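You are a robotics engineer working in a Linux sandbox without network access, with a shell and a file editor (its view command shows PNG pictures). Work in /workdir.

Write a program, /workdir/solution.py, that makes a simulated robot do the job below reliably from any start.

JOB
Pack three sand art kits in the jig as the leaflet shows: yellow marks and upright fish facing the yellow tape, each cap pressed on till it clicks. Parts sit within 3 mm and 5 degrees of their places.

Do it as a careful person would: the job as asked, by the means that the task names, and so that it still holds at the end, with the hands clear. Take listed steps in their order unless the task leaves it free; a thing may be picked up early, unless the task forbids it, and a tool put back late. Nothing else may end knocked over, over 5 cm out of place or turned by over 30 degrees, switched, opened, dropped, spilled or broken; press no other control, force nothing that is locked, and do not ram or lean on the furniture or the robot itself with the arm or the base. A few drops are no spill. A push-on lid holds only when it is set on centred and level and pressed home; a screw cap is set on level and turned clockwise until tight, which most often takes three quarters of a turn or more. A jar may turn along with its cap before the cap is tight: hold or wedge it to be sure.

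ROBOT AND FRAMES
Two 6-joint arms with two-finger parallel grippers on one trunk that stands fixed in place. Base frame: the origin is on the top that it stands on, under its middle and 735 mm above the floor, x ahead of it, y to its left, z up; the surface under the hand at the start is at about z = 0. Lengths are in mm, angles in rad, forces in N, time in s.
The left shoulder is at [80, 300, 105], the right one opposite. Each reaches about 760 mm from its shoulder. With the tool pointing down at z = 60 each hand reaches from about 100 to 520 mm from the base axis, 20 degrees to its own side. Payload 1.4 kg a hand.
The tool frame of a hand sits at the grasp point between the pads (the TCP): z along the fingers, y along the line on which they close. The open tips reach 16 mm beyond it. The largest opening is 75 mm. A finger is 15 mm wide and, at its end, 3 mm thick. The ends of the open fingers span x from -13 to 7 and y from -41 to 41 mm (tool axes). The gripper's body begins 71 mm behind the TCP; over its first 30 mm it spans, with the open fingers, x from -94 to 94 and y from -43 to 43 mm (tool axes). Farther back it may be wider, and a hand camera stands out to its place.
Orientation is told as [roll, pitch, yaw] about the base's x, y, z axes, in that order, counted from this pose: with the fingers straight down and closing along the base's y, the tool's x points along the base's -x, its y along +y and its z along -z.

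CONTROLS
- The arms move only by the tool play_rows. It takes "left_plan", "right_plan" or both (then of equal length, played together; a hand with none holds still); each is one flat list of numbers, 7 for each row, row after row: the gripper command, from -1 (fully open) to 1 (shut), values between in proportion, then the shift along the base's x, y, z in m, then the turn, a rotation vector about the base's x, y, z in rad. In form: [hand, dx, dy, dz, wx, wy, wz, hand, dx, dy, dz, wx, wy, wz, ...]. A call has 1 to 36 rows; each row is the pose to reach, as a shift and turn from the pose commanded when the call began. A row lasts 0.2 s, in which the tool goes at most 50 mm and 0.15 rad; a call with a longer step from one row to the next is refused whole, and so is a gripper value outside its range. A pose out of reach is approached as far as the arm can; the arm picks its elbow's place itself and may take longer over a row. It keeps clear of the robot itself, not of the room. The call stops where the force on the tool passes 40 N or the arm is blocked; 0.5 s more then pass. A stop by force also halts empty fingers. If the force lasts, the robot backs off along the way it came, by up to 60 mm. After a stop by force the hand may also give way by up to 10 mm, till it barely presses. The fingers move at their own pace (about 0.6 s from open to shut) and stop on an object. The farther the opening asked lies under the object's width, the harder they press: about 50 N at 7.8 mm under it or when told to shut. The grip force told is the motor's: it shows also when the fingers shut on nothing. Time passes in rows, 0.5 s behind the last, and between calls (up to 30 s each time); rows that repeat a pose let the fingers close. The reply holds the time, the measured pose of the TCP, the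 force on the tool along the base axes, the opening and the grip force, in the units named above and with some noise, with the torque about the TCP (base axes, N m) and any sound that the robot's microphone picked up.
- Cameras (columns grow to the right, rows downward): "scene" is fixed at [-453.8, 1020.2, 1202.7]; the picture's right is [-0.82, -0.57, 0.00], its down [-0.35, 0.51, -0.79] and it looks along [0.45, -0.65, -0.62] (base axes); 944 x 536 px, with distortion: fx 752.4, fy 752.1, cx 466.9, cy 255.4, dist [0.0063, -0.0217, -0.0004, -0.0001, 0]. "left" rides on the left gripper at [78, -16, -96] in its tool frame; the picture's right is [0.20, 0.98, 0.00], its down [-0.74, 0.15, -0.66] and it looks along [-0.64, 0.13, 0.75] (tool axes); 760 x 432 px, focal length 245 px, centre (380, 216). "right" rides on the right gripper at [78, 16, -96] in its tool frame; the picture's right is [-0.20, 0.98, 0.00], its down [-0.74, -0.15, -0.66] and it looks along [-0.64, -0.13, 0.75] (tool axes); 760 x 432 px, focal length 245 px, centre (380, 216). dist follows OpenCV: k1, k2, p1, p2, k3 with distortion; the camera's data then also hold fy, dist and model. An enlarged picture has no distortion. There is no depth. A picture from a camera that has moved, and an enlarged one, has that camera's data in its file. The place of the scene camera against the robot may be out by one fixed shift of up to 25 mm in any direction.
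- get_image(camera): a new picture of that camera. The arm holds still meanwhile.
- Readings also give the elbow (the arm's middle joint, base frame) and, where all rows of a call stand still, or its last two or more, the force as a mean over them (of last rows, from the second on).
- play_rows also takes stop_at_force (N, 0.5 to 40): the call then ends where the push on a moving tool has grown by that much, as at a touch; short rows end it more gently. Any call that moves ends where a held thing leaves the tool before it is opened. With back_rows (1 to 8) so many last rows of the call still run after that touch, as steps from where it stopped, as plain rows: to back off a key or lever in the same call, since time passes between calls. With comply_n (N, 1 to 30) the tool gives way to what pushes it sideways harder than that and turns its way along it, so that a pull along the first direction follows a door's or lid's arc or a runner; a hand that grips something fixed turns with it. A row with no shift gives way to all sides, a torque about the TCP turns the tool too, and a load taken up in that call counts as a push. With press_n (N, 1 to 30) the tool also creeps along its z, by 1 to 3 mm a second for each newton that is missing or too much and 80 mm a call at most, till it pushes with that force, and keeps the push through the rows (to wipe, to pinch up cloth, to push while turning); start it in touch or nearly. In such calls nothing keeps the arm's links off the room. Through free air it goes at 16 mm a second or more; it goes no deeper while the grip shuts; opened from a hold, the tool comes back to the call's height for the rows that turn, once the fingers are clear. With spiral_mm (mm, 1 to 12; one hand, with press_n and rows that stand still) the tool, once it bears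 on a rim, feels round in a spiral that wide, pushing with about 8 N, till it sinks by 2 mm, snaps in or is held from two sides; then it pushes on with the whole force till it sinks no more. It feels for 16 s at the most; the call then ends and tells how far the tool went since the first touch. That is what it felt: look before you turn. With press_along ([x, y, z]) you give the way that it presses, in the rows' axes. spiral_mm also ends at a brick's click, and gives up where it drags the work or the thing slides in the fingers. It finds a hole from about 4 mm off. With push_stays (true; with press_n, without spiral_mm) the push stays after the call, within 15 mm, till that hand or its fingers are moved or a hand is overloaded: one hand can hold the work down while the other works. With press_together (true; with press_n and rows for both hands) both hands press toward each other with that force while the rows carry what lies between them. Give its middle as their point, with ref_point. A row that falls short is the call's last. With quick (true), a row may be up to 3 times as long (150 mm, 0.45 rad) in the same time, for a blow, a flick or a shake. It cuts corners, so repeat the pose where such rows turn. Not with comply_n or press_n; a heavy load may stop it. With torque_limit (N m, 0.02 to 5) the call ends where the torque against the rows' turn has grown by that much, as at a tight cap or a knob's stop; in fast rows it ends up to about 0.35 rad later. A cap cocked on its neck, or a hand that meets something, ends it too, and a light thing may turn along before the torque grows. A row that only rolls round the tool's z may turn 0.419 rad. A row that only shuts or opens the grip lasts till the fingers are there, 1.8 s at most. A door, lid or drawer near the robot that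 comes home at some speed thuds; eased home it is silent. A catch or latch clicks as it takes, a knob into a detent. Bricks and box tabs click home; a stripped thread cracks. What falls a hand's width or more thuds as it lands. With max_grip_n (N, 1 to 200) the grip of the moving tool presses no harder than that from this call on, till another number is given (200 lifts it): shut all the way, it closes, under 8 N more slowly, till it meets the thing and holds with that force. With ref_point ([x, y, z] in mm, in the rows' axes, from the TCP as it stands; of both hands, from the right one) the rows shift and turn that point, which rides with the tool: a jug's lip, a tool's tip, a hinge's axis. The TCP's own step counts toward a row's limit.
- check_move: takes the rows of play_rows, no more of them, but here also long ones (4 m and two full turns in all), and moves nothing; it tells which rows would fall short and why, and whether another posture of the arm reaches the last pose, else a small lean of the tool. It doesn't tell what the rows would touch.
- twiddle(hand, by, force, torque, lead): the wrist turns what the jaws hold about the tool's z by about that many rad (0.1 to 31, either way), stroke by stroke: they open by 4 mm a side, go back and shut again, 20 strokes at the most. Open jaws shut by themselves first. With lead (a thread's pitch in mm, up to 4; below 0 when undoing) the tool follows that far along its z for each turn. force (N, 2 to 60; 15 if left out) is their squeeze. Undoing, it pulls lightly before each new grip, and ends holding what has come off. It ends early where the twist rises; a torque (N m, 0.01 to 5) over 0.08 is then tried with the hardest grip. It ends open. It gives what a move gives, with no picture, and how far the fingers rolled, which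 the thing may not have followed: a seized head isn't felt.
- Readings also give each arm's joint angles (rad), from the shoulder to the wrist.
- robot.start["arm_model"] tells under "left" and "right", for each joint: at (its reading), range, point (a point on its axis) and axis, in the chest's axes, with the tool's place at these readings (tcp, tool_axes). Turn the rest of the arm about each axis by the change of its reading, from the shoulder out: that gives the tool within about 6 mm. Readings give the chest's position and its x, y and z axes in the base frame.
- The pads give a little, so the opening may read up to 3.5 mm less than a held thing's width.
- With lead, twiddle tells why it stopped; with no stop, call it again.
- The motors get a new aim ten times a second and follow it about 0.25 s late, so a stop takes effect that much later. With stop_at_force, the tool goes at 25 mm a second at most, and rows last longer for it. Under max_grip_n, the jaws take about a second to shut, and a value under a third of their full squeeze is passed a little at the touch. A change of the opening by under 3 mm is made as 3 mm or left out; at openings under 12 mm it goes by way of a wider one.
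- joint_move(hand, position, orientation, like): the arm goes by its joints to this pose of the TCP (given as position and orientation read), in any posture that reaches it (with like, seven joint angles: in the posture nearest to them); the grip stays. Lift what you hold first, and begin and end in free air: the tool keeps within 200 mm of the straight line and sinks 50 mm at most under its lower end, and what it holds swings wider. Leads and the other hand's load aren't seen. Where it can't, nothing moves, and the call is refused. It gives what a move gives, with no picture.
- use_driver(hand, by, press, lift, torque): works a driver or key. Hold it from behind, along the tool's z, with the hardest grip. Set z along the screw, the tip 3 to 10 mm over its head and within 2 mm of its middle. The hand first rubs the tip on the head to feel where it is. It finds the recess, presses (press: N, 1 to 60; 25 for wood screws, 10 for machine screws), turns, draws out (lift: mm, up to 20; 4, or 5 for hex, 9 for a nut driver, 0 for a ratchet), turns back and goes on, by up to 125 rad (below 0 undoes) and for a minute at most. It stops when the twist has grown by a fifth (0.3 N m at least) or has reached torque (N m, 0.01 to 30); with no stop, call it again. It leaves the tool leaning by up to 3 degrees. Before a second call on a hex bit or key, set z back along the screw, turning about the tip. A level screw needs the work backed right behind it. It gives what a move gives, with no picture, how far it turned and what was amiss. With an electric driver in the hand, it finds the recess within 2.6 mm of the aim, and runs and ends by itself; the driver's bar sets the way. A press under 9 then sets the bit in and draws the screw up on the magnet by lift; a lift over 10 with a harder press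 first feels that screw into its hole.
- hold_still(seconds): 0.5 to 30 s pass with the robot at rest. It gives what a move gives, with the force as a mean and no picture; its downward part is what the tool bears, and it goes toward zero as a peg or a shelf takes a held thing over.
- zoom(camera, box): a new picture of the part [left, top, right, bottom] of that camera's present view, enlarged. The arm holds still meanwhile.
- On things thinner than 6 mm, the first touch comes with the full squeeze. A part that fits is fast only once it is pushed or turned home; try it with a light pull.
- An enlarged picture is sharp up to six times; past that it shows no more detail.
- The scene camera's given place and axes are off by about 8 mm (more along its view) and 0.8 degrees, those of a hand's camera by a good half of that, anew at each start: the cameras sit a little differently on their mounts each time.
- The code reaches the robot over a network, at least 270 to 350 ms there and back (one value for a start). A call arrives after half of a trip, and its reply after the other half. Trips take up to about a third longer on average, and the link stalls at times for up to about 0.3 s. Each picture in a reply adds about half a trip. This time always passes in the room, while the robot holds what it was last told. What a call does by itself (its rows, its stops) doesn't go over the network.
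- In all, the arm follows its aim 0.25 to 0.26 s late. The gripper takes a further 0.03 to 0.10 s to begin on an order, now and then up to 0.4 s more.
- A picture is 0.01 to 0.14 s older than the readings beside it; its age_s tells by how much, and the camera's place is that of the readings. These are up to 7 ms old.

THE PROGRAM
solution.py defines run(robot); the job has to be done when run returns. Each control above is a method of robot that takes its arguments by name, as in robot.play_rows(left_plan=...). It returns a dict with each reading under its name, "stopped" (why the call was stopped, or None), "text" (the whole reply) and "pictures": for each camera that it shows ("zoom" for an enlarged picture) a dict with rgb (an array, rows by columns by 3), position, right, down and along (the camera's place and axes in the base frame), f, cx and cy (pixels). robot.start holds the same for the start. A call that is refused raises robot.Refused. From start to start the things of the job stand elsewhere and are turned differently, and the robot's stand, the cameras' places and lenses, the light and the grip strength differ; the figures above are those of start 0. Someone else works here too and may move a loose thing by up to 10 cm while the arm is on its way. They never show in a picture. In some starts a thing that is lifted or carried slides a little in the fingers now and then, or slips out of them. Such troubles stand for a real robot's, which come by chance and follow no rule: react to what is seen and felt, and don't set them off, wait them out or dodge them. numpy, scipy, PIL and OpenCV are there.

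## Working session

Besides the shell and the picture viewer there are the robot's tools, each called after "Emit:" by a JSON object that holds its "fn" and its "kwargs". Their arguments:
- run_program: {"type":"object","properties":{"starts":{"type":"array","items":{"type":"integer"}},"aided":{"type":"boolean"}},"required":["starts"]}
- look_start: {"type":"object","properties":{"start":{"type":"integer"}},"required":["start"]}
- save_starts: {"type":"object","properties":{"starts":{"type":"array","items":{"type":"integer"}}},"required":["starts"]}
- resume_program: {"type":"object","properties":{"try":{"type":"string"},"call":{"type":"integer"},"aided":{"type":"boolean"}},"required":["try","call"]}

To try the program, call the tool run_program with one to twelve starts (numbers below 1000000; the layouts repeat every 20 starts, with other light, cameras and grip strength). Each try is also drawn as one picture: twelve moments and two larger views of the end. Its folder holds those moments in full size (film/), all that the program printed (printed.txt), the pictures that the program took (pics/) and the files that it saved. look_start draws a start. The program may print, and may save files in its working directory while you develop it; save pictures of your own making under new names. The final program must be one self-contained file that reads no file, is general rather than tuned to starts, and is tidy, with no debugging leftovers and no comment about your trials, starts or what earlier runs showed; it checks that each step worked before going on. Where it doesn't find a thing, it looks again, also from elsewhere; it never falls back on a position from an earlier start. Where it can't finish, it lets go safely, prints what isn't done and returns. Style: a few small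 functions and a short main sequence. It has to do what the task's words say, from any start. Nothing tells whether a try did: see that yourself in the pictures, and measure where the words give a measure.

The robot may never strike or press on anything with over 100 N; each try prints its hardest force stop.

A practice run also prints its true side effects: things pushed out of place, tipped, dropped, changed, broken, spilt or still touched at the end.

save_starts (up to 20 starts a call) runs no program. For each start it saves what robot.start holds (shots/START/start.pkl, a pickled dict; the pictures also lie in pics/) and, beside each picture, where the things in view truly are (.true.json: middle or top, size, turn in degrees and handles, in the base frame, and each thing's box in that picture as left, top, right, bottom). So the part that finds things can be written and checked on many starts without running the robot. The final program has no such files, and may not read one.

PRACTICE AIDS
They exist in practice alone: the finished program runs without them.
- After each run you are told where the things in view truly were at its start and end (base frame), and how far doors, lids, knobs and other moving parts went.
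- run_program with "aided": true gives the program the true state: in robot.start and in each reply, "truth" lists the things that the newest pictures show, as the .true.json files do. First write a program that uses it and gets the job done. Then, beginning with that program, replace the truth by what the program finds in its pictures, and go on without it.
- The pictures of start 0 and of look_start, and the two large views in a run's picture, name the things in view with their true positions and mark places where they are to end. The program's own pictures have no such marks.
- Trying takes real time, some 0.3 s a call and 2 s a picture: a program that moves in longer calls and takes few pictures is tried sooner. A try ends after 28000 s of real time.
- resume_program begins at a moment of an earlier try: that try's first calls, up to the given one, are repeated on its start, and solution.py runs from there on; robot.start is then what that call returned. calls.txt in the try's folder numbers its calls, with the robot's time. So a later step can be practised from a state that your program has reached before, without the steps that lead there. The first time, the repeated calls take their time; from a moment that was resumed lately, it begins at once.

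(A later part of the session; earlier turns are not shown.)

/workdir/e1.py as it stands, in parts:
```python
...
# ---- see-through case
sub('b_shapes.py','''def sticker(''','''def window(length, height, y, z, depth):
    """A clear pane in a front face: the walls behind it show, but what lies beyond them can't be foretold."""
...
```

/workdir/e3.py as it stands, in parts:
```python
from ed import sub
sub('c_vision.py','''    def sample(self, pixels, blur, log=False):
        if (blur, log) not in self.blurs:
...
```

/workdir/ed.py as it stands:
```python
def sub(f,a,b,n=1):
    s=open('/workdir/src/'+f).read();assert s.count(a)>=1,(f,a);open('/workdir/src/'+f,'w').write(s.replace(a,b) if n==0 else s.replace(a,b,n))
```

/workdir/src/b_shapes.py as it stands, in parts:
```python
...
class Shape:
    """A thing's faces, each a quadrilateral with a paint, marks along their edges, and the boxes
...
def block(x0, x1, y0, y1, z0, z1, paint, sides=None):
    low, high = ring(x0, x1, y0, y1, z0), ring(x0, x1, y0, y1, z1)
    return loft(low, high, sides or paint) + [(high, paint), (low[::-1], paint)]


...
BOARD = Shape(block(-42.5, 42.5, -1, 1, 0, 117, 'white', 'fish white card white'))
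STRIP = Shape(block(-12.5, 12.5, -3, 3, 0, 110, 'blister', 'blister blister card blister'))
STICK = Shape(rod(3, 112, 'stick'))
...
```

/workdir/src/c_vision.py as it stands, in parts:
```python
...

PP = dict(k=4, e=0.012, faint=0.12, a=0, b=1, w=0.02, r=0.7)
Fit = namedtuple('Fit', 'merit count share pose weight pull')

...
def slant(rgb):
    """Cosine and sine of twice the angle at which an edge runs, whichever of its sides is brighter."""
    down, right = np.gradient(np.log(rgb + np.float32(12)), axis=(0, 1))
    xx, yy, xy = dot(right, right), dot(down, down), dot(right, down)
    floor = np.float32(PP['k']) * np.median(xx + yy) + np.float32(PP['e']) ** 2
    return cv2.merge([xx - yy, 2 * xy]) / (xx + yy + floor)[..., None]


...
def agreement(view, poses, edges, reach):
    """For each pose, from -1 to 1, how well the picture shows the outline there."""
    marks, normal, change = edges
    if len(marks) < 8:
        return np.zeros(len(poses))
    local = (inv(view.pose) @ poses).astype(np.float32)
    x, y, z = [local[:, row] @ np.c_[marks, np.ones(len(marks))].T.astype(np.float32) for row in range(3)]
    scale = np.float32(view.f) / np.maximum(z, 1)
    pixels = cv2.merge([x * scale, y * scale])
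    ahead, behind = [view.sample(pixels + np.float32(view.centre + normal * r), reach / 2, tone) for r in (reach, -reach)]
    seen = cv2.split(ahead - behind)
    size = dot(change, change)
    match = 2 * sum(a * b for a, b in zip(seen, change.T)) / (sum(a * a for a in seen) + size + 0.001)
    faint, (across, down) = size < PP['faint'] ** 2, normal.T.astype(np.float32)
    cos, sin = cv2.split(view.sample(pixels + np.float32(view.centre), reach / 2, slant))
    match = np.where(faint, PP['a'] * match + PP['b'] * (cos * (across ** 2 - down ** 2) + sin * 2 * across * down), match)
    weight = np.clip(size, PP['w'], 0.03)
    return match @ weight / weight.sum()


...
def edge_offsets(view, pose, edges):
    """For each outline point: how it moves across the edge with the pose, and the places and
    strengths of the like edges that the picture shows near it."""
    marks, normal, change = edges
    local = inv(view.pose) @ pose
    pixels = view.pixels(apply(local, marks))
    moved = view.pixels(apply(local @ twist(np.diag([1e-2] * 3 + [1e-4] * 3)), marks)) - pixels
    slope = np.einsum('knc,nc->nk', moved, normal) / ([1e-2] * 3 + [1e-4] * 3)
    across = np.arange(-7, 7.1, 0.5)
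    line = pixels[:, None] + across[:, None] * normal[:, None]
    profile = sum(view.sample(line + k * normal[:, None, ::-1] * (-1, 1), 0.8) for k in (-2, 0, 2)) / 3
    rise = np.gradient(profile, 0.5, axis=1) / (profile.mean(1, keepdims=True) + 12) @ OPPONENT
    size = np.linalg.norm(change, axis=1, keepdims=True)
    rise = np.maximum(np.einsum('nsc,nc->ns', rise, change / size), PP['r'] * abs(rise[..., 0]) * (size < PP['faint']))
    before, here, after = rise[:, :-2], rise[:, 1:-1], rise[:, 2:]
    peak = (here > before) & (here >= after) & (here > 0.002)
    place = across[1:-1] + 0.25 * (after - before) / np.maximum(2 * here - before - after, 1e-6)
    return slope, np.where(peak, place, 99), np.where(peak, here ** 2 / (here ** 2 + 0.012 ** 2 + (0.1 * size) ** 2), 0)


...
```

```bash
cd /workdir && cat su.py pr.py && cat ed.py && cat mockall.sh && ls runs | tail -30 && export OMP_NUM_THREADS=1 OPENBLAS_NUM_THREADS=1 && python su.py 018_start10 018_start0 018_start8 2>&1 | cut -c1-400 | head -30
```

```text
"""surprise of fixture fits"""
from rep import *
for d in sorted(sum([glob.glob(f'/workdir/runs/{a}*') for a in sys.argv[1:]],[])):
    if not os.path.exists(d+'/log.pkl'): continue
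    L=pickle.load(open(d+'/log.pkl','rb'));T=open(d+'/log.txt').read()
    import re
    shown={int(k) for k in re.findall(r'fit\[(\d+)\]',T)}
    first=int(re.findall(r'#(\d+)',T[:T.index('>> take')])[-1]) if '>> take' in T else 999
    a,b=[],[]
    for k,l in enumerate(L):
        if l[0]=='fit' and k in shown and l[3] in('JIG','RACK','TRAY'):
            f=l[-1];guess,doubt=l[5],l[7]
            if f[0]<.45: continue
            S=doubt@doubt.T+spread(HERE,.25,.2)**2;st=untwist(inv(guess)@f[3]);m=np.sqrt(st@np.linalg.solve(S,st))
            (a if l[1]<=first else b).append(m)
    print(d[14:],'survey',np.sort(a)[::-1][:4].round(1),'rms %.1f'%np.sqrt(np.mean(np.square(a))),' later',np.sort(b)[::-1][:5].round(1),'rms %.1f'%np.sqrt(np.mean(np.square(b or [0]))))
"""post-release fits"""
import glob,re,sys
for d in sorted(sum([glob.glob(f'/workdir/runs/{a}*') for a in sys.argv[1:]],[])):
    L=open(d+'/log.txt').read().split('\n');out=[];kind=None;rel=False
    for l in L:
        if l.startswith('>>') or l.startswith('!!'): kind=l.split()[3] if l.startswith('>> put') else None;rel=False
        if kind and 'max_grip_n' in l and not rel: rel=True;out.append([kind])
        if kind and rel and l.startswith('    fit') and l.split()[1].lower()==kind:
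            st=re.findall(r'\[(.*?)\]',l)[1].split();out[-1].append(f'{l.split()[3][1:]}/{float(st[2]):.0f}')
    print(d[14:],' '.join(o[0][:3]+':'+','.join(o[1:]) for o in out))
def sub(f,a,b,n=1):
    s=open('/workdir/src/'+f).read();assert s.count(a)>=1,(f,a);open('/workdir/src/'+f,'w').write(s.replace(a,b) if n==0 else s.replace(a,b,n))
export OMP_NUM_THREADS=1 OPENBLAS_NUM_THREADS=1; cd /workdir; (python mock.py 0 1 2 3 4 5 6 7 8 9 > v/mock1.txt 2>&1 & python mock.py 10 11 12 13 14 15 16 17 18 19 > v/mock2.txt 2>&1; wait); cat v/mock1.txt v/mock2.txt | grep -v "^  File\|^    \|^cpu\|^Setback" | sed 's/Traceback.*/TB/' | paste -sd' ' | sed 's/ \([0-9]*:\)/\n\1/g; s/  */ /g' | cut -c1-200
012_start10
012_start30
013_start0
013_start1
013_start2
013_start3
013_start4
013_start5
013_start6
013_start8
014_start0
014_start30
015_start30
016_start30
017_start0
017_start1
017_start2
017_start3
017_start4
017_start5
017_start6
017_start8
018_start0
018_start10
018_start11
018_start3
018_start5
018_start7
018_start8
018_start9
018_start0 survey [3.7 3.6 2.7 2.2] rms 1.7  later [3.7 2.6 2.1 2.1 2. ] rms 1.1
018_start10 survey [5.1 4.4 4.3 3.8] rms 2.5  later [9.5 9.1 7.9 7.7 7.5] rms 2.8
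018_start8 survey [2.1 2.1 1.8 1.5] rms 1.2  later [2.6 2.4 2.3 2.2 2.1] rms 1.2
```

```bash
cd /workdir && python pr.py 017 018; sed -n 1,75p runs/018_start10/log.txt | grep -v "^#" | cut -c1-190 | head -50; cat rep.py
```

```text
017_start0 cas:.00/0,.00/0 cas:.72/0
017_start1 cas:.55/0,.56/-8 cas:.80/0 cas:.73/1 boa:.84/1 boa:.87/0 boa:.84/1 str:.77/0 str:.00/0,.00/0 str:.00/0,.00/0 sti:.00/-0,.00/-0 sti:.00/-0,.00/-3 sti:.56/-0,.54/-0 cap:.86/0 cap:.32/3,.77/3 cap:.91/0
017_start2 cas:.60/-0,.58/-0 cas:.55/-0,.56/-0 cas:.64/-0,.64/-0 boa:.00/0,.00/0 boa:.85/0 boa:.85/1 str:.79/0 str:.81/0 str:.41/0,.07/-1 sti:.00/0,.00/0 sti:.79/0 sti:.64/-0,.68/0 cap:.94/0 cap:.95/-0 cap:.93/-1
017_start3 cas:.75/0 cas:.63/0,.65/0 cas:.00/0,.00/0 boa:.84/1 boa:.77/0 boa:.84/1 str:.42/-0,.43/-3 str:.83/1 str:.79/0 sti:.75/0 sti:.82/0 sti:.80/0 cap:.86/-0
017_start4 cas:.00/0,.00/0 cas:.80/0 cas:.00/0,.00/0 boa:.44/1,.10/-4 boa:.50/0,.56/9 boa:.83/1 str:.00/-0,0.00/-4 str:.00/0,.00/3 str:.00/-1,.00/-1 sti:.00/-0,.00/-2 sti:.00/-0,.00/-1 sti:.78/0 cap:.00/-0,.00/-0 cap:.91/-0 cap:.87/1
017_start5 cas:.71/-0 cas:.82/-0 cas:.78/0 boa:.80/1 boa:.81/1 boa:.83/1 str:.78/1 str:.82/0 str:.82/2 sti:.80/-0 sti:.00/0,.00/0 sti:.72/-0
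017_start6 cas:.78/1 cas:.00/0,.00/0 cas:.83/0 boa:.87/2 boa:.84/0 boa:.80/0 str:.77/-0 str:.65/0,.67/-1 str:.82/1 sti:.71/0 sti:.72/0 sti:.66/0,.67/-0 cap:.90/-0 cap:.88/0 cap:.86/1
017_start8 cas:.92/0 cas:.75/0 cas:.78/-0 boa:.66/0,.90/-14 boa:.58/0,.00/-51 boa:.82/1 str:.40/0,.00/-30 str:.00/0,.39/8
018_start0 cas:.45/1,.51/2 cas:.74/-0 cas:.56/1,.53/2 boa:.53/0,.49/0 boa:.46/1,.48/2 boa:.28/2,.32/4 str:.20/0,.17/-7 str:.00/0,.00/0
018_start10 cas:.63/1,.64/1
018_start11 cas:.76/0 cas:.73/-1 cas:.81/0 boa:.63/1,.63/1 boa:.64/-1,.37/6 boa:.18/1,.59/9
018_start3 cas:.72/0 cas:.76/0 cas:.78/0 boa:.69/1,.55/2 boa:.75/1 boa:.69/1,.70/2 str:.23/0,.26/2 str:.33/0,.29/-1 str:.32/0,.23/5 sti:.19/0,.16/9,.75/-1 sti:.16/-0,.33/-1,.42/-1,.32/-5 sti:.29/-0,.29/-1 cap:.93/2 cap:.92/2
018_start5 cas:.83/-1 cas:.84/-1 cas:.81/-0 boa:.22/0,.28/-5 boa:.71/1 boa:.40/1,.50/-2 str:.36/0,.38/-1 str:.09/-1,.31/1 str:.13/-1,.16/-5 sti:.37/0,.40/1 sti:.35/0,.38/-1 sti:.27/0,.35/4 cap:.94/2 cap:.91/1
018_start7 cas:.80/-0 cas:.85/-0 cas:.87/0 boa:.67/1,.72/1 boa:.68/1,.73/2 boa:.64/1,.65/2 str:.07/0,.15/-4,.63/0,.26/-13 str:.44/-1,.42/-6 str:.10/-0,.14/-0,.47/-1,.70/14
018_start8 cas:.78/1 cas:.79/0 cas:.81/-0 boa:.52/0,.15/-3 boa:.57/0,.58/10 boa:.79/1 str:.05/0,.09/1 str:.00/-0,.00/-5 str:.11/1,0.02/-8 sti:.20/1,.19/1 sti:.08/-0,.08/-1 sti:.15/-1,.15/-4 cap:.93/1 cap:.90/2 cap:.92/2
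018_start9 cas:.66/-0,.66/-0 cas:.67/0,.68/0 cas:.60/-1,.59/-1 boa:.66/1,.67/1 boa:.55/1,.57/2 boa:.45/1,.37/3 str:.01/0,.00/-26 str:.15/-1,.13/-3 str:.06/0,.00/-36 sti:.21/-0,.23/-5 sti:.00/-0,.00/-0 sti:.44/1,.44/0 cap:.94/2 cap:.95/2 cap:.94/0
>> survey 
>> locate    
    find scene JIG True [(0.86, 15), (0.86, 5), (0.68, 16), (0.67, 6)] [ 257.75 -127.5     0.  ] -91.0 [0. 0. 1.]
    find scene RACK True [(0.54, 29), (0.54, 28), (0.54, 19), (0.53, 30)] [ 297.01 -432.12    0.  ] -85.1 [0. 0. 1.]
    find scene TRAY False [(0.16, 41), (0.16, 34), (0.14, 42), (0.14, 39)] [    0.     0. -9000.] 0.0 [0. 0. 1.]
    fit[47] fingers merit 0.78 n 180 sh 0.57 step [-6.65 -1.21 -1.03  0.4  -0.08 -0.25] sd [4.03 4.05 4.02 0.3  0.3  0.3 ]
    find right JIG True [(0.84, 60), (0.84, 59), (0.84, 58), (0.84, 48)] [ 274.45 -121.87    0.  ] -91.5 [0. 0. 1.]
    fit[65] fingers merit 0.80 n 175 sh 0.57 step [-0.04 -0.06  0.12  0.16 -0.03 -0.14] sd [0.4  0.31 0.67 0.23 0.27 0.27]
    find right RACK True [(0.51, 78), (0.51, 77), (0.51, 76), (0.51, 67)] [ 285.95 -431.44    0.  ] -90.1 [0. 0. 1.]
    fit[87] JIG merit 0.46 n 300 sh 0.71 step [-24.74  30.45  37.97   3.07  -2.44   3.39] sd [24.93 31.18 26.66  2.83  3.35  3.9 ]
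    fit[88] fingers merit 0.59 n 172 sh 0.57 step [-3.17  8.18  4.77 -0.05  0.06 -0.02] sd [3.95 3.92 3.88 0.3  0.3  0.3 ]
    find left TRAY True [(0.66, 99), (0.56, 92), (0.35, 100), (0.35, 96)] [261.48 147.11   0.  ] -73.0 [0. 0. 1.]
    fit[105] JIG merit 0.57 n 300 sh 0.62 step [ 16.88 -10.53  13.52   2.69  -2.02  -0.08] sd [4.58 4.73 7.18 1.81 0.87 0.6 ]
    fit[106] fingers merit 0.86 n 164 sh 0.57 step [ 0.09  0.14 -0.17 -0.07  0.02  0.09] sd [0.43 0.34 0.77 0.23 0.27 0.27]
    find left TRAY True [(0.43, 108), (0.21, 118), (0.18, 119), (0.17, 120)] [257.5  190.33   0.  ] -86.9 [0. 0. 1.]
    fit[128] RACK merit 0.59 n 300 sh 0.84 step [-3.52  1.52 -2.2  -0.1   0.3   0.01] sd [7.19 6.35 3.16 1.36 0.84 0.81]
    fit[129] fingers merit 0.85 n 182 sh 0.57 step [-0.04 -0.03  0.03  0.06 -0.02 -0.09] sd [0.29 0.23 0.48 0.19 0.23 0.26]
    fit[135] JIG merit 0.89 n 300 sh 0.98 step [-1.29 -0.89 -0.05 -0.13  0.29 -0.03] sd [5.12 4.84 2.19 0.65 0.78 0.77]
    fit[136] TRAY merit 0.40 n 300 sh 0.95 step [ 0.22  1.78  1.33 -0.05  0.25 -0.03] sd [2.52 2.83 2.7  0.4  0.53 0.51]
    fit[137] fingers merit 0.83 n 182 sh 0.57 step [ 0.01 -0.02  0.02  0.04 -0.02 -0.06] sd [0.24 0.2  0.39 0.17 0.2  0.24]
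    fit[147] RACK merit 0.59 n 300 sh 0.96 step [ 2.95 -1.55 -0.36 -0.35 -0.71  0.32] sd [3.62 3.85 2.8  0.63 0.95 0.69]
    fit[148] fingers merit 0.93 n 179 sh 0.57 step [ 0.   -0.03 -0.01  0.03 -0.01 -0.07] sd [0.21 0.18 0.34 0.15 0.19 0.23]
    fit[152] JIG merit 0.82 n 300 sh 0.80 step [ 1.64  1.17  0.29  0.02 -0.01  0.18] sd [3.42 3.4  1.72 0.64 0.55 0.65]
    fit[153] RACK merit 0.79 n 300 sh 0.28 step [-5.98 -3.96 -3.86 -0.43  0.6   0.1 ] sd [2.55 4.08 2.13 0.49 0.35 0.46]
    fit[154] fingers merit 0.87 n 181 sh 0.57 step [-0.02  0.01  0.03  0.01 -0.02 -0.04] sd [0.19 0.16 0.3  0.14 0.17 0.22]
    fit[164] JIG merit 0.66 n 300 sh 0.65 step [ 3.8  -8.98  3.47 -0.78 -0.57 -0.74] sd [3.66 4.76 3.93 0.9  0.69 0.74]
    fit[165] TRAY merit 0.49 n 300 sh 0.90 step [ 6.88 -5.71 -3.02 -1.71 -0.24  0.59] sd [2.74 2.88 1.99 0.72 0.42 0.54]
    fit[166] fingers merit 0.86 n 171 sh 0.57 step [0.06 0.05 0.07 0.04 0.06 0.02] sd [0.31 0.24 0.53 0.2  0.25 0.26]
    fit[172] JIG merit 0.64 n 300 sh 0.78 step [  5.63 -25.73   7.    -3.25   0.04  -0.19] sd [4.17 7.29 4.45 1.07 0.96 0.66]
    fit[173] TRAY merit 0.61 n 300 sh 0.64 step [ 6.03 -0.4  -1.73 -0.29 -0.59 -0.23] sd [1.89 1.87 2.5  0.65 0.49 0.42]
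    fit[174] fingers merit 0.92 n 175 sh 0.57 step [ 0.09  0.09 -0.12 -0.    0.01  0.03] sd [0.25 0.2  0.42 0.17 0.2  0.25]
    fit[180] JIG merit 0.60 n 217 sh 0.46 step [ 2.41 -2.27  0.83 -0.1  -0.13 -0.45] sd [2.99 4.12 3.63 0.68 0.64 0.61]
    fit[181] TRAY merit 0.71 n 300 sh 0.94 step [-3.11  0.06 -1.66 -1.22  0.17  0.21] sd [1.73 1.68 1.61 0.58 0.41 0.4 ]
    fit[182] fingers merit 0.87 n 171 sh 0.57 step [-0.01  0.02 -0.01  0.01 -0.01  0.03] sd [0.22 0.18 0.36 0.16 0.19 0.24]
"""replay of logged fits: python rep.py RUN idx idx ... -> v/a.png"""
from dev import *
import sys
def shp(r): return globals().get(r,LINK) if isinstance(r,str) else fingers(r)
class Run:
    def __init__(s,name):
        s.dir=glob.glob(f'/workdir/runs/{name}*')[0] if not os.path.isdir(name) else name;s.log=pickle.load(open(s.dir+'/log.pkl','rb'))
        calls=[int(l.split()[0][1:]) for l in open(s.dir+'/log.txt') if l.startswith('#') and l.split()[1] in('get_image','zoom')]
        files=sorted([f for f in glob.glob(s.dir+'/pics/*.png') if not os.path.basename(f).startswith('000')],key=lambda f:int(os.path.basename(f).split('_')[0]))
        s.pic=dict(zip(calls,files))
    def get(s,k):
        _,n,vs,shape,riders,guess,others,doubt,f=s.log[k];views=[]
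        for vn,pose,*_ in vs:
            v=load(s.pic[vn]);v.pose=pose;views.append(v)
        return views,shp(shape),[(shp(a),b) for a,b in riders],guess,[(shp(a),b.astype(float)) for a,b in others],doubt,Fit(*(f if len(f)==6 else f[:2]+(1,)+f[2:]))
    def show(s,k,guess=False,pose=None,z=1):
        views,shape,riders,g,others,doubt,f=s.get(k);W=shape.carrying(riders)
        im=draw(views[0],[(W,f.pose if pose is None else pose)],others,k=z)
        if guess:
            m=outline(views[0],W,g,others,1,300)[0]
            for p in (views[0].pixels(apply(inv(views[0].pose)@g,m))+.5)*z-.5: cv2.circle(im,tuple((p*16).astype(int)),10,(255,0,255),-1,cv2.LINE_AA,4)
        cv2.putText(im,f'{k} #{s.log[k][1]} {s.log[k][3]} {f.merit:.2f}',(5,20),0,.6,(255,0,0),2);return im
if __name__=='__main__':
    r=Run(sys.argv[1]);ks=[a for a in sys.argv[2:]]
    ims=[r.show(int(k.rstrip('g')),k.endswith('g')) for k in ks]
    save(ims,'v/a.png',min(len(ims),2 if len(ims)<=4 else 3),1.0 if len(ims)<=4 else .85)
```

```bash
cd /workdir && grep -n ">> press" runs/018_start11/log.txt runs/018_start7/log.txt runs/018_start3/log.txt; n=$(grep -n ">> press" runs/018_start11/log.txt | head -1 | cut -d: -f1); sed -n "$((n-4)),$((n+32))p" runs/018_start11/log.txt | cut -c1-170; n=$(grep -n ">> press" runs/018_start7/log.txt | head -1 | cut -d: -f1); sed -n "$((n-4)),$((n+32))p" runs/018_start7/log.txt | cut -c1-170
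```

```text
runs/018_start11/log.txt:651:>> press  board BOARD[259. -72.  22.]
runs/018_start7/log.txt:725:>> press  strip STRIP[ 169. -119.   26.]
runs/018_start3/log.txt:1169:>> press  cap CAP[250. -89. 105.]
runs/018_start3/log.txt:1286:>> press  cap CAP[ 338. -157.  105.]
#351 t=689 right rows=1 d=[ 0.01  0.01 10.  ] p=[253.7 -80.5 163.4] f=[0.5 0.3 1. ] gap=30.2  
#352 zoom {'camera': 'left', 'box': [252, 53, 442, 161]}
    fit[1008] BOARD merit 0.18 n 107 sh 0.63 step [-0.14 -0.06  0.52  0.32 -0.36 -0.09] sd [0.76 0.81 0.9  1.02 0.62 0.63]
    fit[1009] BOARD merit 0.59 n 159 sh 0.70 step [ 1.26  0.39  9.44 -2.74 -0.64 -2.51] sd [ 1.1   1.14 15.01  2.01  2.01  1.02]
>> press  board BOARD[259. -72.  22.]
#353 t=694 right rows=17 d=[ 112.54 -221.06  453.67] p=[ 368.3 -300.7  614.1] f=[-1.3  0.4 -2.3] gap=30.2  
#354 t=696 left rows=1 d=[0. 0. 0.] p=[177.3  48.7 278.3] f=[-0.8  0.1 -0.5] gap=0.0 {'max_grip_n': 200} 
#355 t=700 left rows=16 d=[  76.22 -115.62  -82.6 ] p=[252.4 -65.6 195.3] f=[-0.1  1.4 -0.9] gap=0.0  
#356 get_image {'camera': 'left'}
    fit[1017] JIG merit 0.60 n 300 sh 0.99 step [-2.57 -2.22  0.32 -1.18  0.69  0.05] sd [2.4  2.37 1.41 0.52 0.51 0.56]
    fit[1018] RACK merit 0.69 n 300 sh 0.44 step [-1.68  0.35 -1.81 -0.08  0.26 -0.06] sd [2.25 2.91 1.93 0.27 0.29 0.88]
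#357 zoom {'camera': 'left', 'box': [281, 73, 471, 181]}
    fit[1020] BOARD merit 0.30 n 300 sh 0.69 step [-0.09 -0.19  0.43  0.9   0.47  0.19] sd [1.19 1.25 1.4  0.83 0.65 0.61]
#358 t=703 left rows=3 d=[  1.37  -4.07 -11.73] p=[253.7 -70.6 186.4] f=[ 1.6 -2.9  1.4] gap=0.0  
#359 zoom {'camera': 'left', 'box': [283, 78, 473, 186]}
    fit[1024] BOARD merit 0.35 n 300 sh 0.67 step [ 0.31 -0.7  -0.11  0.49  0.17  0.11] sd [1.03 1.3  0.67 0.71 0.55 0.51]
#360 t=705 left rows=2 d=[ 0.59 -0.27 -8.01] p=[253.6 -70.8 175.8] f=[-1.6  3.1 -2.9] gap=0.0  
#361 zoom {'camera': 'left', 'box': [284, 90, 474, 198]}
    fit[1028] BOARD merit 0.34 n 300 sh 0.65 step [-0.71  0.91 -0.57  0.01  0.32  0.2 ] sd [0.98 1.32 0.57 0.69 0.51 0.48]
#362 t=708 left rows=3 d=[  0.49   0.53 -11.98] p=[254.4 -71.5 161.4] f=[ 1.3 -1.8  1.2] gap=0.0  
#363 t=709 left rows=3 d=[-0. -0. -8.] p=[253.8 -71.5 154.5] f=[ 2.2 -3.8  3.2] gap=0.0  
#364 t=710 left rows=3 d=[-0. -0. -8.] p=[254.5 -71.6 151.4] f=[ 1.6 -2.7  3.5] gap=0.0  
#365 t=712 left rows=3 d=[-0. -0. -8.] p=[254.7 -71.9 150.9] f=[ 1.  -0.5  6.3] gap=0.0  
#366 t=714 left rows=3 d=[-0. -0. -8.] p=[255.2 -74.4 150.9] f=[0.1 0.7 8. ] gap=0.0  
#367 t=715 left rows=3 d=[-0. -0. -8.] p=[255.1 -74.9 150.5] f=[-0.4  0.4 10.8] gap=0.0  
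#368 t=716 left rows=3 d=[-0. -0. -8.] p=[255.5 -76.2 149.9] f=[-0.4  1.1 11.8] gap=0.0  
#369 t=718 left rows=3 d=[-0. -0. -8.] p=[255.6 -77.2 149.6] f=[-1.2  2.1 16.1] gap=0.0  
#370 t=720 left rows=5 d=[ 1.2 -5.7 44.2] p=[254.5 -76.2 152.3] f=[-0.7  1.  -1.5] gap=0.0  
#371 t=721 left rows=4 d=[-0.14  4.5  28.31] p=[256.1 -71.3 180.1] f=[-1.6  1.7 -0.5] gap=0.0  
!! SETBACK a board would not go home
>> take_stock  board
#372 t=726 left rows=18 d=[104.19 371.7  446.31] p=[362.  298.6 626. ] f=[ 0.3 -1.   2.1] gap=0.0  
#373 t=732 right rows=23 d=[-114.66  138.5  -326.73] p=[ 253.4 -162.9  293. ] f=[0.8 0.3 1.7] gap=30.2  
#374 get_image {'camera': 'right'}
    fit[1054] JIG merit 0.60 n 300 sh 0.99 step [-0.16  1.08  0.27  0.33  0.03 -0.02] sd [3.24 3.15 1.56 0.53 0.53 0.57]
    fit[1055] TRAY merit 0.81 n 300 sh 0.93 step [ 0.56  0.16 -1.27 -0.05 -0.17 -0.03] sd [1.26 1.98 1.71 0.26 0.27 0.39]
    fit[1056] fingers merit 0.86 n 197 sh 0.56 step [ 0.05  0.02  0.    0.01 -0.02  0.02] sd [0.12 0.1  0.2  0.09 0.1  0.15]
    fit[1065] STRIP merit 0.14 n 100 sh 0.61 step [ 2.03 -0.55 -0.05  0.26  3.71  0.  ] sd [ 1.14  1.19 15.01  2.02  2.01  1.02]
#397 zoom {'camera': 'right', 'box': [278, 96, 482, 212]}
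    fit[1067] STRIP merit 0.47 n 86 sh 0.23 step [ 1.89  0.36 -1.45  0.94  0.83 -0.44] sd [1.4  1.36 1.21 1.07 0.72 0.7 ]
    fit[1068] STRIP merit 0.70 n 127 sh 0.28 step [-0.04  0.55 14.15 -3.02  0.14  0.32] sd [ 1.62  1.58 15.03  2.03  2.04  1.06]
>> press  strip STRIP[ 169. -119.   26.]
#398 t=684 left rows=23 d=[175.73 264.15 368.25] p=[360.1 304.1 623.4] f=[ 0.7 -0.7  2.3] gap=75.1  
#399 t=685 right rows=1 d=[0. 0. 0.] p=[ 166.9 -102.2  158.2] f=[-0.3  0.2  0.1] gap=0.0 {'max_grip_n': 200} 
#400 t=686 right rows=2 d=[ 1.72 -6.37 35.2 ] p=[ 169.7 -109.1  192.2] f=[ 0.   0.5 -0.6] gap=0.0  
#401 get_image {'camera': 'right'}
    fit[1076] JIG merit 0.74 n 300 sh 0.57 step [ 0.1  -0.12 -0.81 -0.02 -0.04  0.04] sd [1.74 1.7  1.22 0.39 0.42 0.43]
    fit[1077] RACK merit 0.72 n 300 sh 0.74 step [ 0.    1.19  0.66  0.11 -0.1   0.16] sd [1.16 2.   1.96 0.3  0.31 0.38]
    fit[1078] TRAY merit 0.80 n 300 sh 0.92 step [ 0.29  0.04 -1.32 -0.07 -0.12 -0.  ] sd [0.99 1.77 1.39 0.22 0.14 0.3 ]
#402 zoom {'camera': 'right', 'box': [285, 82, 475, 190]}
    fit[1080] STRIP merit 0.70 n 147 sh 0.28 step [ 0.31  1.26  1.58 -0.24  0.31 -0.45] sd [1.36 0.99 4.26 0.61 1.14 0.69]
#403 t=689 right rows=2 d=[ -1.32  -0.73 -10.09] p=[ 168.4 -110.6  184.2] f=[1.8 1.6 1.5] gap=0.0  
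#404 zoom {'camera': 'right', 'box': [286, 89, 476, 197]}
    fit[1084] STRIP merit 0.67 n 153 sh 0.28 step [ 0.39  1.28 -0.52  0.14 -0.11 -0.07] sd [1.44 1.   1.54 0.43 0.77 0.4 ]
#405 t=691 right rows=2 d=[ 0.13  0.15 -7.67] p=[ 168.3 -109.8  177.2] f=[-0.1 -1.1 -2. ] gap=0.0  
#406 zoom {'camera': 'right', 'box': [284, 95, 474, 203]}
    fit[1088] STRIP merit 0.39 n 111 sh 0.25 step [ 0.21  0.31 -0.21  0.3  -0.06 -0.13] sd [1.43 0.84 1.08 0.36 0.67 0.32]
#407 t=693 right rows=3 d=[  0.13  -0.48 -14.94] p=[ 167.7 -110.3  162.4] f=[0.  1.1 0.3] gap=0.0  
#408 t=694 right rows=3 d=[-0. -0. -8.] p=[ 167.7 -110.1  153.6] f=[0.8 0.  1.3] gap=0.0  
#409 t=696 right rows=3 d=[-0. -0. -8.] p=[ 167.8 -110.3  150.8] f=[0.6 0.3 3.9] gap=0.0  
#410 t=697 right rows=3 d=[-0. -0. -8.] p=[ 167.7 -110.5  150.6] f=[ 0.4 -0.5 10.8] gap=0.0  
#411 t=699 right rows=3 d=[-0. -0. -8.] p=[ 167.1 -110.5  150. ] f=[ 0.3 -2.2 17.9] gap=0.0  
#412 t=700 right rows=2 d=[-0.6 -0.2 19.6] p=[ 167.1 -110.1  151.1] f=[ 0.3 -0.9  1.8] gap=0.0  
#413 t=702 right rows=4 d=[ 0.69 -0.06 30.4 ] p=[ 167.3 -111.1  178.2] f=[ 0.1  0.1 -0.6] gap=0.0  
!! SETBACK a strip would not go home
>> take_stock  strip
#414 t=706 right rows=18 d=[ 193.5  -178.64  459.5 ] p=[ 364.5 -288.4  633.7] f=[-0.7  1.  -2.3] gap=0.0  
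#415 t=710 right rows=13 d=[ -40.94   78.72 -180.24] p=[ 321.9 -210.5  460.7] f=[ 0.8 -0.1  2.5] gap=0.0  
#416 t=713 right rows=12 d=[ -72.81   18.88 -107.08] p=[ 248.5 -190.9  353.3] f=[0.9 1.3 0.4] gap=0.0  
#417 get_image {'camera': 'right'}
    fit[1110] JIG merit 0.67 n 300 sh 1.00 step [-1.92 -1.26  0.14 -0.35  0.22 -0.14] sd [3.61 3.48 1.66 0.52 0.52 0.55]
    fit[1111] fingers merit 0.74 n 80 sh 0.49 step [-0.06  0.03 -0.1   0.01  0.01  0.02] sd [0.11 0.1  0.17 0.08 0.09 0.13]
    find right JIG True [(0.67, 1123), (0.66, 1124), (0.66, 1113), (0.66, 1112)] [ 255.98 -102.83    0.  ] -167.0 [0. 0. 1.]
#418 t=722 right rows=21 d=[ 32.63 -82.44 -77.52] p=[ 279.5 -274.3  275.6] f=[-0.3  0.1  1.6] gap=0.0  
```

```bash
cd /workdir && cat > e19.py <<'EOF'
from ed import sub
# vision constants
sub('c_vision.py',"PP = dict(k=4, e=0.012, faint=0.12, a=0, b=1, w=0.02, r=0.7)\n","FAINT = 0.12    # where the tone changes by less, shading decides which side of an edge is the brighter\n")
sub('c_vision.py',"""    floor = np.float32(PP['k']) * np.median(xx + yy) + np.float32(PP['e']) ** 2
    return cv2.merge([xx - yy, 2 * xy]) / (xx + yy + floor)[..., None]""","""    grain = np.float32(4 * np.median(xx + yy) + 0.012 ** 2)
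    return cv2.merge([xx - yy, 2 * xy]) / (xx + yy + grain)[..., None]""")
sub('c_vision.py',"""    faint, (across, down) = size < PP['faint'] ** 2, normal.T.astype(np.float32)
""","""    across, down = normal.T.astype(np.float32)
""")
sub('c_vision.py',"""    match = np.where(faint, PP['a'] * match + PP['b'] * (cos * (across ** 2 - down ** 2) + sin * 2 * across * down), match)
    weight = np.clip(size, PP['w'], 0.03)""","""    match = np.where(size < FAINT ** 2, cos * (across ** 2 - down ** 2) + sin * 2 * across * down, match)
    weight = np.clip(size, 0.02, 0.03)""")
sub('c_vision.py',"PP['r'] * abs(rise[..., 0]) * (size < PP['faint']))","0.7 * abs(rise[..., 0]) * (size < FAINT))")
sub('b_shapes.py',"STRIP = Shape(block(-12.5, 12.5, -3, 3, 0, 110, 'blister', 'blister blister card blister'))",
"STRIP = Shape(block(-12.5, 12.5, 2.2, 3, 0, 110, 'card') + block(-10, 10, -3, 2.2, 3, 107, 'blister'),\n              [(-12.5, 12.5, -3, 3, 0, 110)])")
EOF
cp -r src src_pre19 && python e19.py && grep -n PP src/*.py; ./build.sh && cat dev.py | head -40; cat wv.py | head -30; ls *.py | tr '\n' ' '
```

```text
src/b_shapes.py:9:OPPONENT = np.array([[0.09, 0.09, 0.09], [1, -1, 0], [0.32, 0.32, -0.64]], np.float32).T
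src/c_vision.py:42:    return np.log(rgb + np.float32(12)) @ OPPONENT
src/c_vision.py:171:    rise = np.gradient(profile, 0.5, axis=1) / (profile.mean(1, keepdims=True) + 12) @ OPPONENT
src/d_kinematics.py:5:UPPER_ARM, FOREARM, ELBOW_BEND = 264.0, 252.25, 1.811
src/d_kinematics.py:7:UPPER = np.array([2.58, 2.059, 3.054, 1.536, 1.536, 2.059])
src/d_kinematics.py:19:    places = np.cumsum([base + 0 * out, 20 * out, UPPER_ARM * (out * np.sin(shoulder) + UP * np.cos(shoulder)),
src/d_kinematics.py:36:    bend = np.arccos(np.clip((span ** 2 - UPPER_ARM ** 2 - FOREARM ** 2) / (2 * UPPER_ARM * FOREARM), -1, 1))
src/d_kinematics.py:37:    shoulder = np.arctan2(far, high) - np.arctan2(FOREARM * np.sin(bend), UPPER_ARM + FOREARM * np.cos(bend))
src/d_kinematics.py:42:    return joints, (UPPER_ARM + FOREARM - span) / 200
src/f_room.py:72:        upper = (places[:, 2:3] - places[:, 1:2]) / UPPER_ARM
src/f_room.py:74:        own = np.linalg.norm(offset - upper * np.clip(dot(offset, upper), 0, UPPER_ARM)[..., None], axis=2)
src/f_room.py:102:        aim = np.clip(start + (goal - start) * RNG.random() + RNG.normal(size=6) * 0.7, LOWER + 0.1, UPPER - 0.1)
src/h_arm.py:37:        return joints, np.minimum(np.minimum(read - LOWER, UPPER - read).min(-1), slack)
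src/h_arm.py:63:        for link, way in zip(links, np.diff(places[1:4], axis=0) / [[UPPER_ARM], [FOREARM]]):
src/h_arm.py:141:        joints = RNG.uniform(LOWER + 0.15, UPPER - 0.15, (40000, 6))
src/h_arm.py:156:            joints = np.vstack([joints, *(joints + RNG.normal(size=(29, 30, 6)) * size)]).clip(LOWER + 0.15, UPPER - 0.15)
1635 solution.py
import json, glob, pickle, time, os
from PIL import Image
_src=''.join(open(f).read() for f in sorted(glob.glob('/workdir/src/[a-z]_*.py')))
open('/workdir/v/_all.py','w').write(_src)
exec(compile(_src,'/workdir/v/_all.py','exec'))
np.set_printoptions(precision=2,suppress=True,linewidth=200)
def load(f):
    f=f.replace('.png','')
    p=json.load(open(f+'.json')); p['rgb']=np.array(Image.open(f+'.png').convert('RGB'))
    return View(p)
def draw(view,items,others=[],k=2,crop=None,reach=1):
    im=cv2.resize(view.rgb.astype(np.uint8),None,fx=k,fy=k,interpolation=cv2.INTER_CUBIC)
    for i,(shape,pose) in enumerate(items):
        m,n,c=outline(view,shape,pose,others+[x for j,x in enumerate(items) if j!=i],reach,3000)
        px=(view.pixels(apply(inv(view.pose)@pose,m))+0.5)*k-0.5
        col=[(0,255,255),(255,0,255),(0,255,0),(0,80,255)][i%4]
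        for p in px: cv2.circle(im,tuple((p*16).astype(int)),10,col,-1,cv2.LINE_AA,4)
    if crop: im=im[crop[1]*k:crop[3]*k,crop[0]*k:crop[2]*k]
    return im
def save(ims,out,cols=2,scale=1.0):
    import sheet
    sheet.sheet(ims if isinstance(ims,list) else [ims],out,cols if isinstance(ims,list) else 1,scale)
def camdoubt(view,pose,mm=8,deg=3):
    return spread(inv(pose)@view.pose,mm,deg)
def camerr(view,true,est):
    """true camera pose relative to the read one, in base axes"""
    C=true@inv(est)@view.pose
    return np.r_[C[:3,3]-view.pose[:3,3],np.degrees(Rotation.from_matrix(C[:3,:3]@view.pose[:3,:3].T).as_rotvec())]
def rectify(view,pose,x0,x1,y0,y1,k,grid=10):
    """picture of the plane z=0 of pose"""
    X,Y=np.meshgrid(np.arange(x0,x1,1/k),np.arange(y1,y0,-1/k))
    P=np.stack([X,Y,0*X],-1).reshape(-1,3)
    px=view.pixels(apply(inv(view.pose)@pose,P)).reshape(X.shape+(2,))
    im=cv2.remap(view.rgb,px.astype(np.float32),None,cv2.INTER_CUBIC).clip(0,255).astype(np.uint8)
    for x in np.arange(np.ceil(x0/grid)*grid,x1,grid):
        u=int(round((x-x0)*k));cv2.line(im,(u,0),(u,8),(0,0,255),1);cv2.putText(im,'%g'%x,(u-8,20),0,0.35,(0,0,255))
        for y in np.arange(np.ceil(y0/grid)*grid,y1,grid):
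            v=int(round((y1-y)*k));cv2.circle(im,(u,v),1,(0,0,255),-1)
    for y in np.arange(np.ceil(y0/grid)*grid,y1,grid):
        v=int(round((y1-y)*k));cv2.putText(im,'%g'%y,(2,v+4),0,0.35,(0,0,255))
"""watch views: the first fits of a held part by the other camera"""
from rep import *
import re
def watches(d):
    r=Run(d);L=r.log;txt=open(r.dir+'/log.txt').read().split('\n');out=[];state=0
    for i,l in enumerate(txt):
        if l.startswith('>> put'): state=1;arm=l.split()[2]
        elif l.startswith('>> hand_over'): state=1;arm=l.split()[2]
        elif l.startswith(('>>','!!')): state=0
        elif state==1 and l.startswith('#') and 'zoom' in l and arm not in l:
            ks=[]
            for m in txt[i+1:]:
                if not m.startswith('    fit'): break
                ks.append(int(re.findall(r'fit\[(\d+)',m)[0]))
            out.append(ks);state=0
    return r,out
if __name__=='__main__':
  for d in sorted(sum([glob.glob(f'/workdir/runs/{a}*') for a in sys.argv[1:]],[])):
    r,W=watches(d);s=''
    for ks in W:
        l=r.log[ks[0]];f=l[-1];cam=l[2][0][1][:3,3];v=l[5][:3,3]-cam;el=np.degrees(np.arcsin(-v[2]/np.linalg.norm(v)))
        b=max(ks,key=lambda k:r.log[k][-1][0]);fb=r.log[b][-1]
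        s+=f' {l[3][:3].lower()}{f[0]*100:.0f}'+(f'@{el:.0f}[{ks[0]}]' if f[0]<.5 else '')+(f'>{fb[0]*100:.0f}/{separation(f[3],fb[3]):.0f}' if fb[0]>max(f[0]+.12,.4) else '')
    print(d[14:],s)
an1.py d1.py d2.py d3.py d4.py dev.py devtail.py dry.py e1.py e19.py e2.py e3.py ed.py ev.py exp2.py exp3.py exp4.py exp5.py exp_base.py f1.py f2.py f3.py g1.py g10.py g11.py g2.py g3.py g4.py g5.py g6.py g7.py g8.py g9.py gd.py gd2.py h1.py h2.py h3.py h4.py jt.py k1.py kin.py lg.py m1.py m2.py m3.py m4.py m5.py mock.py mv.py p1.py p2.py p3.py pic.py pk.py pr.py rep.py sheet.py sl.py solution.py su.py sv.py sv2.py t1.py t2.py tr.py ts.py wv.py 
```

```bash
cd /workdir && grep -n "find.*CAP" runs/018_start5/log.txt runs/017_start5/log.txt | cut -c1-200 | head -24; grep -i cap runs/018_start5/printed.txt | head; ls runs/018_start5
```

```text
runs/018_start5/log.txt:76:    find scene CAP True [(0.78, 179), (0.77, 187), (0.77, 186), (0.77, 178)] [200.43 491.92   9.  ] 82.7 [0. 0. 1.]
runs/018_start5/log.txt:77:    find scene CAP True [(0.77, 189), (0.77, 188), (0.76, 199), (0.76, 198)] [203.19 547.79   9.  ] -89.5 [0. 0. 1.]
runs/018_start5/log.txt:78:    find scene CAP True [(0.68, 203), (0.67, 211), (0.5, 212), (0.5, 208)] [394.87 567.56  21.  ] -52.8 [0. 1. 0.]
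runs/018_start5/log.txt:86:    find left CAP True [(0.89, 229), (0.88, 234), (0.79, 226), (0.78, 236)] [295.59 597.53  20.83] 75.5 [-0.  1.  0.]
runs/018_start5/log.txt:93:    find left CAP True [(0.95, 257), (0.95, 256), (0.95, 254), (0.95, 253)] [208.16 558.28   8.99] 90.9 [0.   0.01 1.  ]
runs/018_start5/log.txt:100:    find left CAP True [(0.96, 279), (0.96, 278), (0.96, 277), (0.96, 276)] [401.37 582.36  21.21] -51.1 [-0.    1.   -0.02]
runs/017_start5/log.txt:67:    find scene CAP True [(0.77, 166), (0.77, 165), (0.77, 164), (0.77, 160)] [193.17 544.03   9.  ] -102.3 [0. 0. 1.]
runs/017_start5/log.txt:68:    find scene CAP True [(0.68, 171), (0.68, 168), (0.67, 178), (0.67, 177)] [387.81 577.14  21.  ] -51.7 [0. 1. 0.]
runs/017_start5/log.txt:69:    find scene CAP True [(0.67, 185), (0.67, 181), (0.66, 187), (0.66, 180)] [202.05 594.77   9.  ] 94.3 [0. 0. 1.]
runs/017_start5/log.txt:76:    find left CAP True [(0.8, 212), (0.8, 204), (0.79, 214), (0.78, 213)] [211.06 538.47   9.13] 91.0 [-0.01 -0.01  1.  ]
runs/017_start5/log.txt:83:    find left CAP True [(0.95, 235), (0.95, 234), (0.95, 233), (0.95, 232)] [405.65 576.25  22.18] -51.4 [ 0.    1.   -0.01]
runs/017_start5/log.txt:90:    find left CAP True [(0.71, 253), (0.71, 252), (0.71, 245), (0.71, 244)] [300.6  590.9   21.08] 75.8 [ 0.01  1.   -0.  ]
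runs/017_start5/log.txt:1010:    find left CAP True [(0.85, 1462), (0.85, 1455), (0.85, 1452), (0.84, 1461)] [390.68 578.47  21.76] -50.4 [-0.01  1.   -0.  ]
runs/017_start5/log.txt:1016:    find left CAP True [(0.89, 1481), (0.89, 1480), (0.89, 1477), (0.89, 1474)] [318.06 583.71  23.2 ] -104.1 [ 0.    1.   -0.06]
runs/017_start5/log.txt:1089:    find left CAP True [(0.74, 1620), (0.74, 1612), (0.73, 1621), (0.71, 1616)] [365.56 558.34  20.83] 129.8 [ 0.01  1.   -0.01]
runs/017_start5/log.txt:1095:    find left CAP True [(0.45, 1638), (0.42, 1640), (0.42, 1634), (0.42, 1632)] [285.85 592.09  22.29] 76.4 [-0.    1.   -0.01]
runs/017_start5/log.txt:1247:    find left CAP True [(0.85, 1964), (0.85, 1955), (0.81, 1965), (0.81, 1954)] [387.62 577.03  21.08] -50.4 [-0.01  1.   -0.01]
runs/017_start5/log.txt:1255:    find left CAP True [(0.84, 1987), (0.84, 1986), (0.84, 1976), (0.83, 1985)] [313.71 582.83  22.42] -103.9 [0.01 1.   0.  ]
Gave up: something of the job is not to be seen.  Not packed: 1 x cap.
cpu 341 calls 1185 ['#164 no free way', '#741 stopped in row 4 (left hand): the force on the tool passed its limit a', '#783 stopped in row 8 (left hand): the force on the tool passed its limit a', '#831 a cap would not go in', '#833 halted', '#879 a cap would not go in', '#881 halted', '#910 the fingers missed a cap', '#911 halted', '#943 the fingers missed a cap', '#944 halted', '#977 the fingers missed a cap', '#978 halted', '#1063 stopped in row 4 (left hand): the force on the tool passed its limit a', '#1112 a cap would not go in', '#1115 halted', '#1157 something of the job is not to be seen', '#1185 something of the job is not to be seen', '#1185 no free way']
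calls.txt
film
film.png
log.pkl
log.txt
pics
printed.txt
solution.py
```

```bash
cd /workdir && export OMP_NUM_THREADS=1 OPENBLAS_NUM_THREADS=1 && python rep.py 018_start5 229 226 257 279
```

```text
(no output)
```

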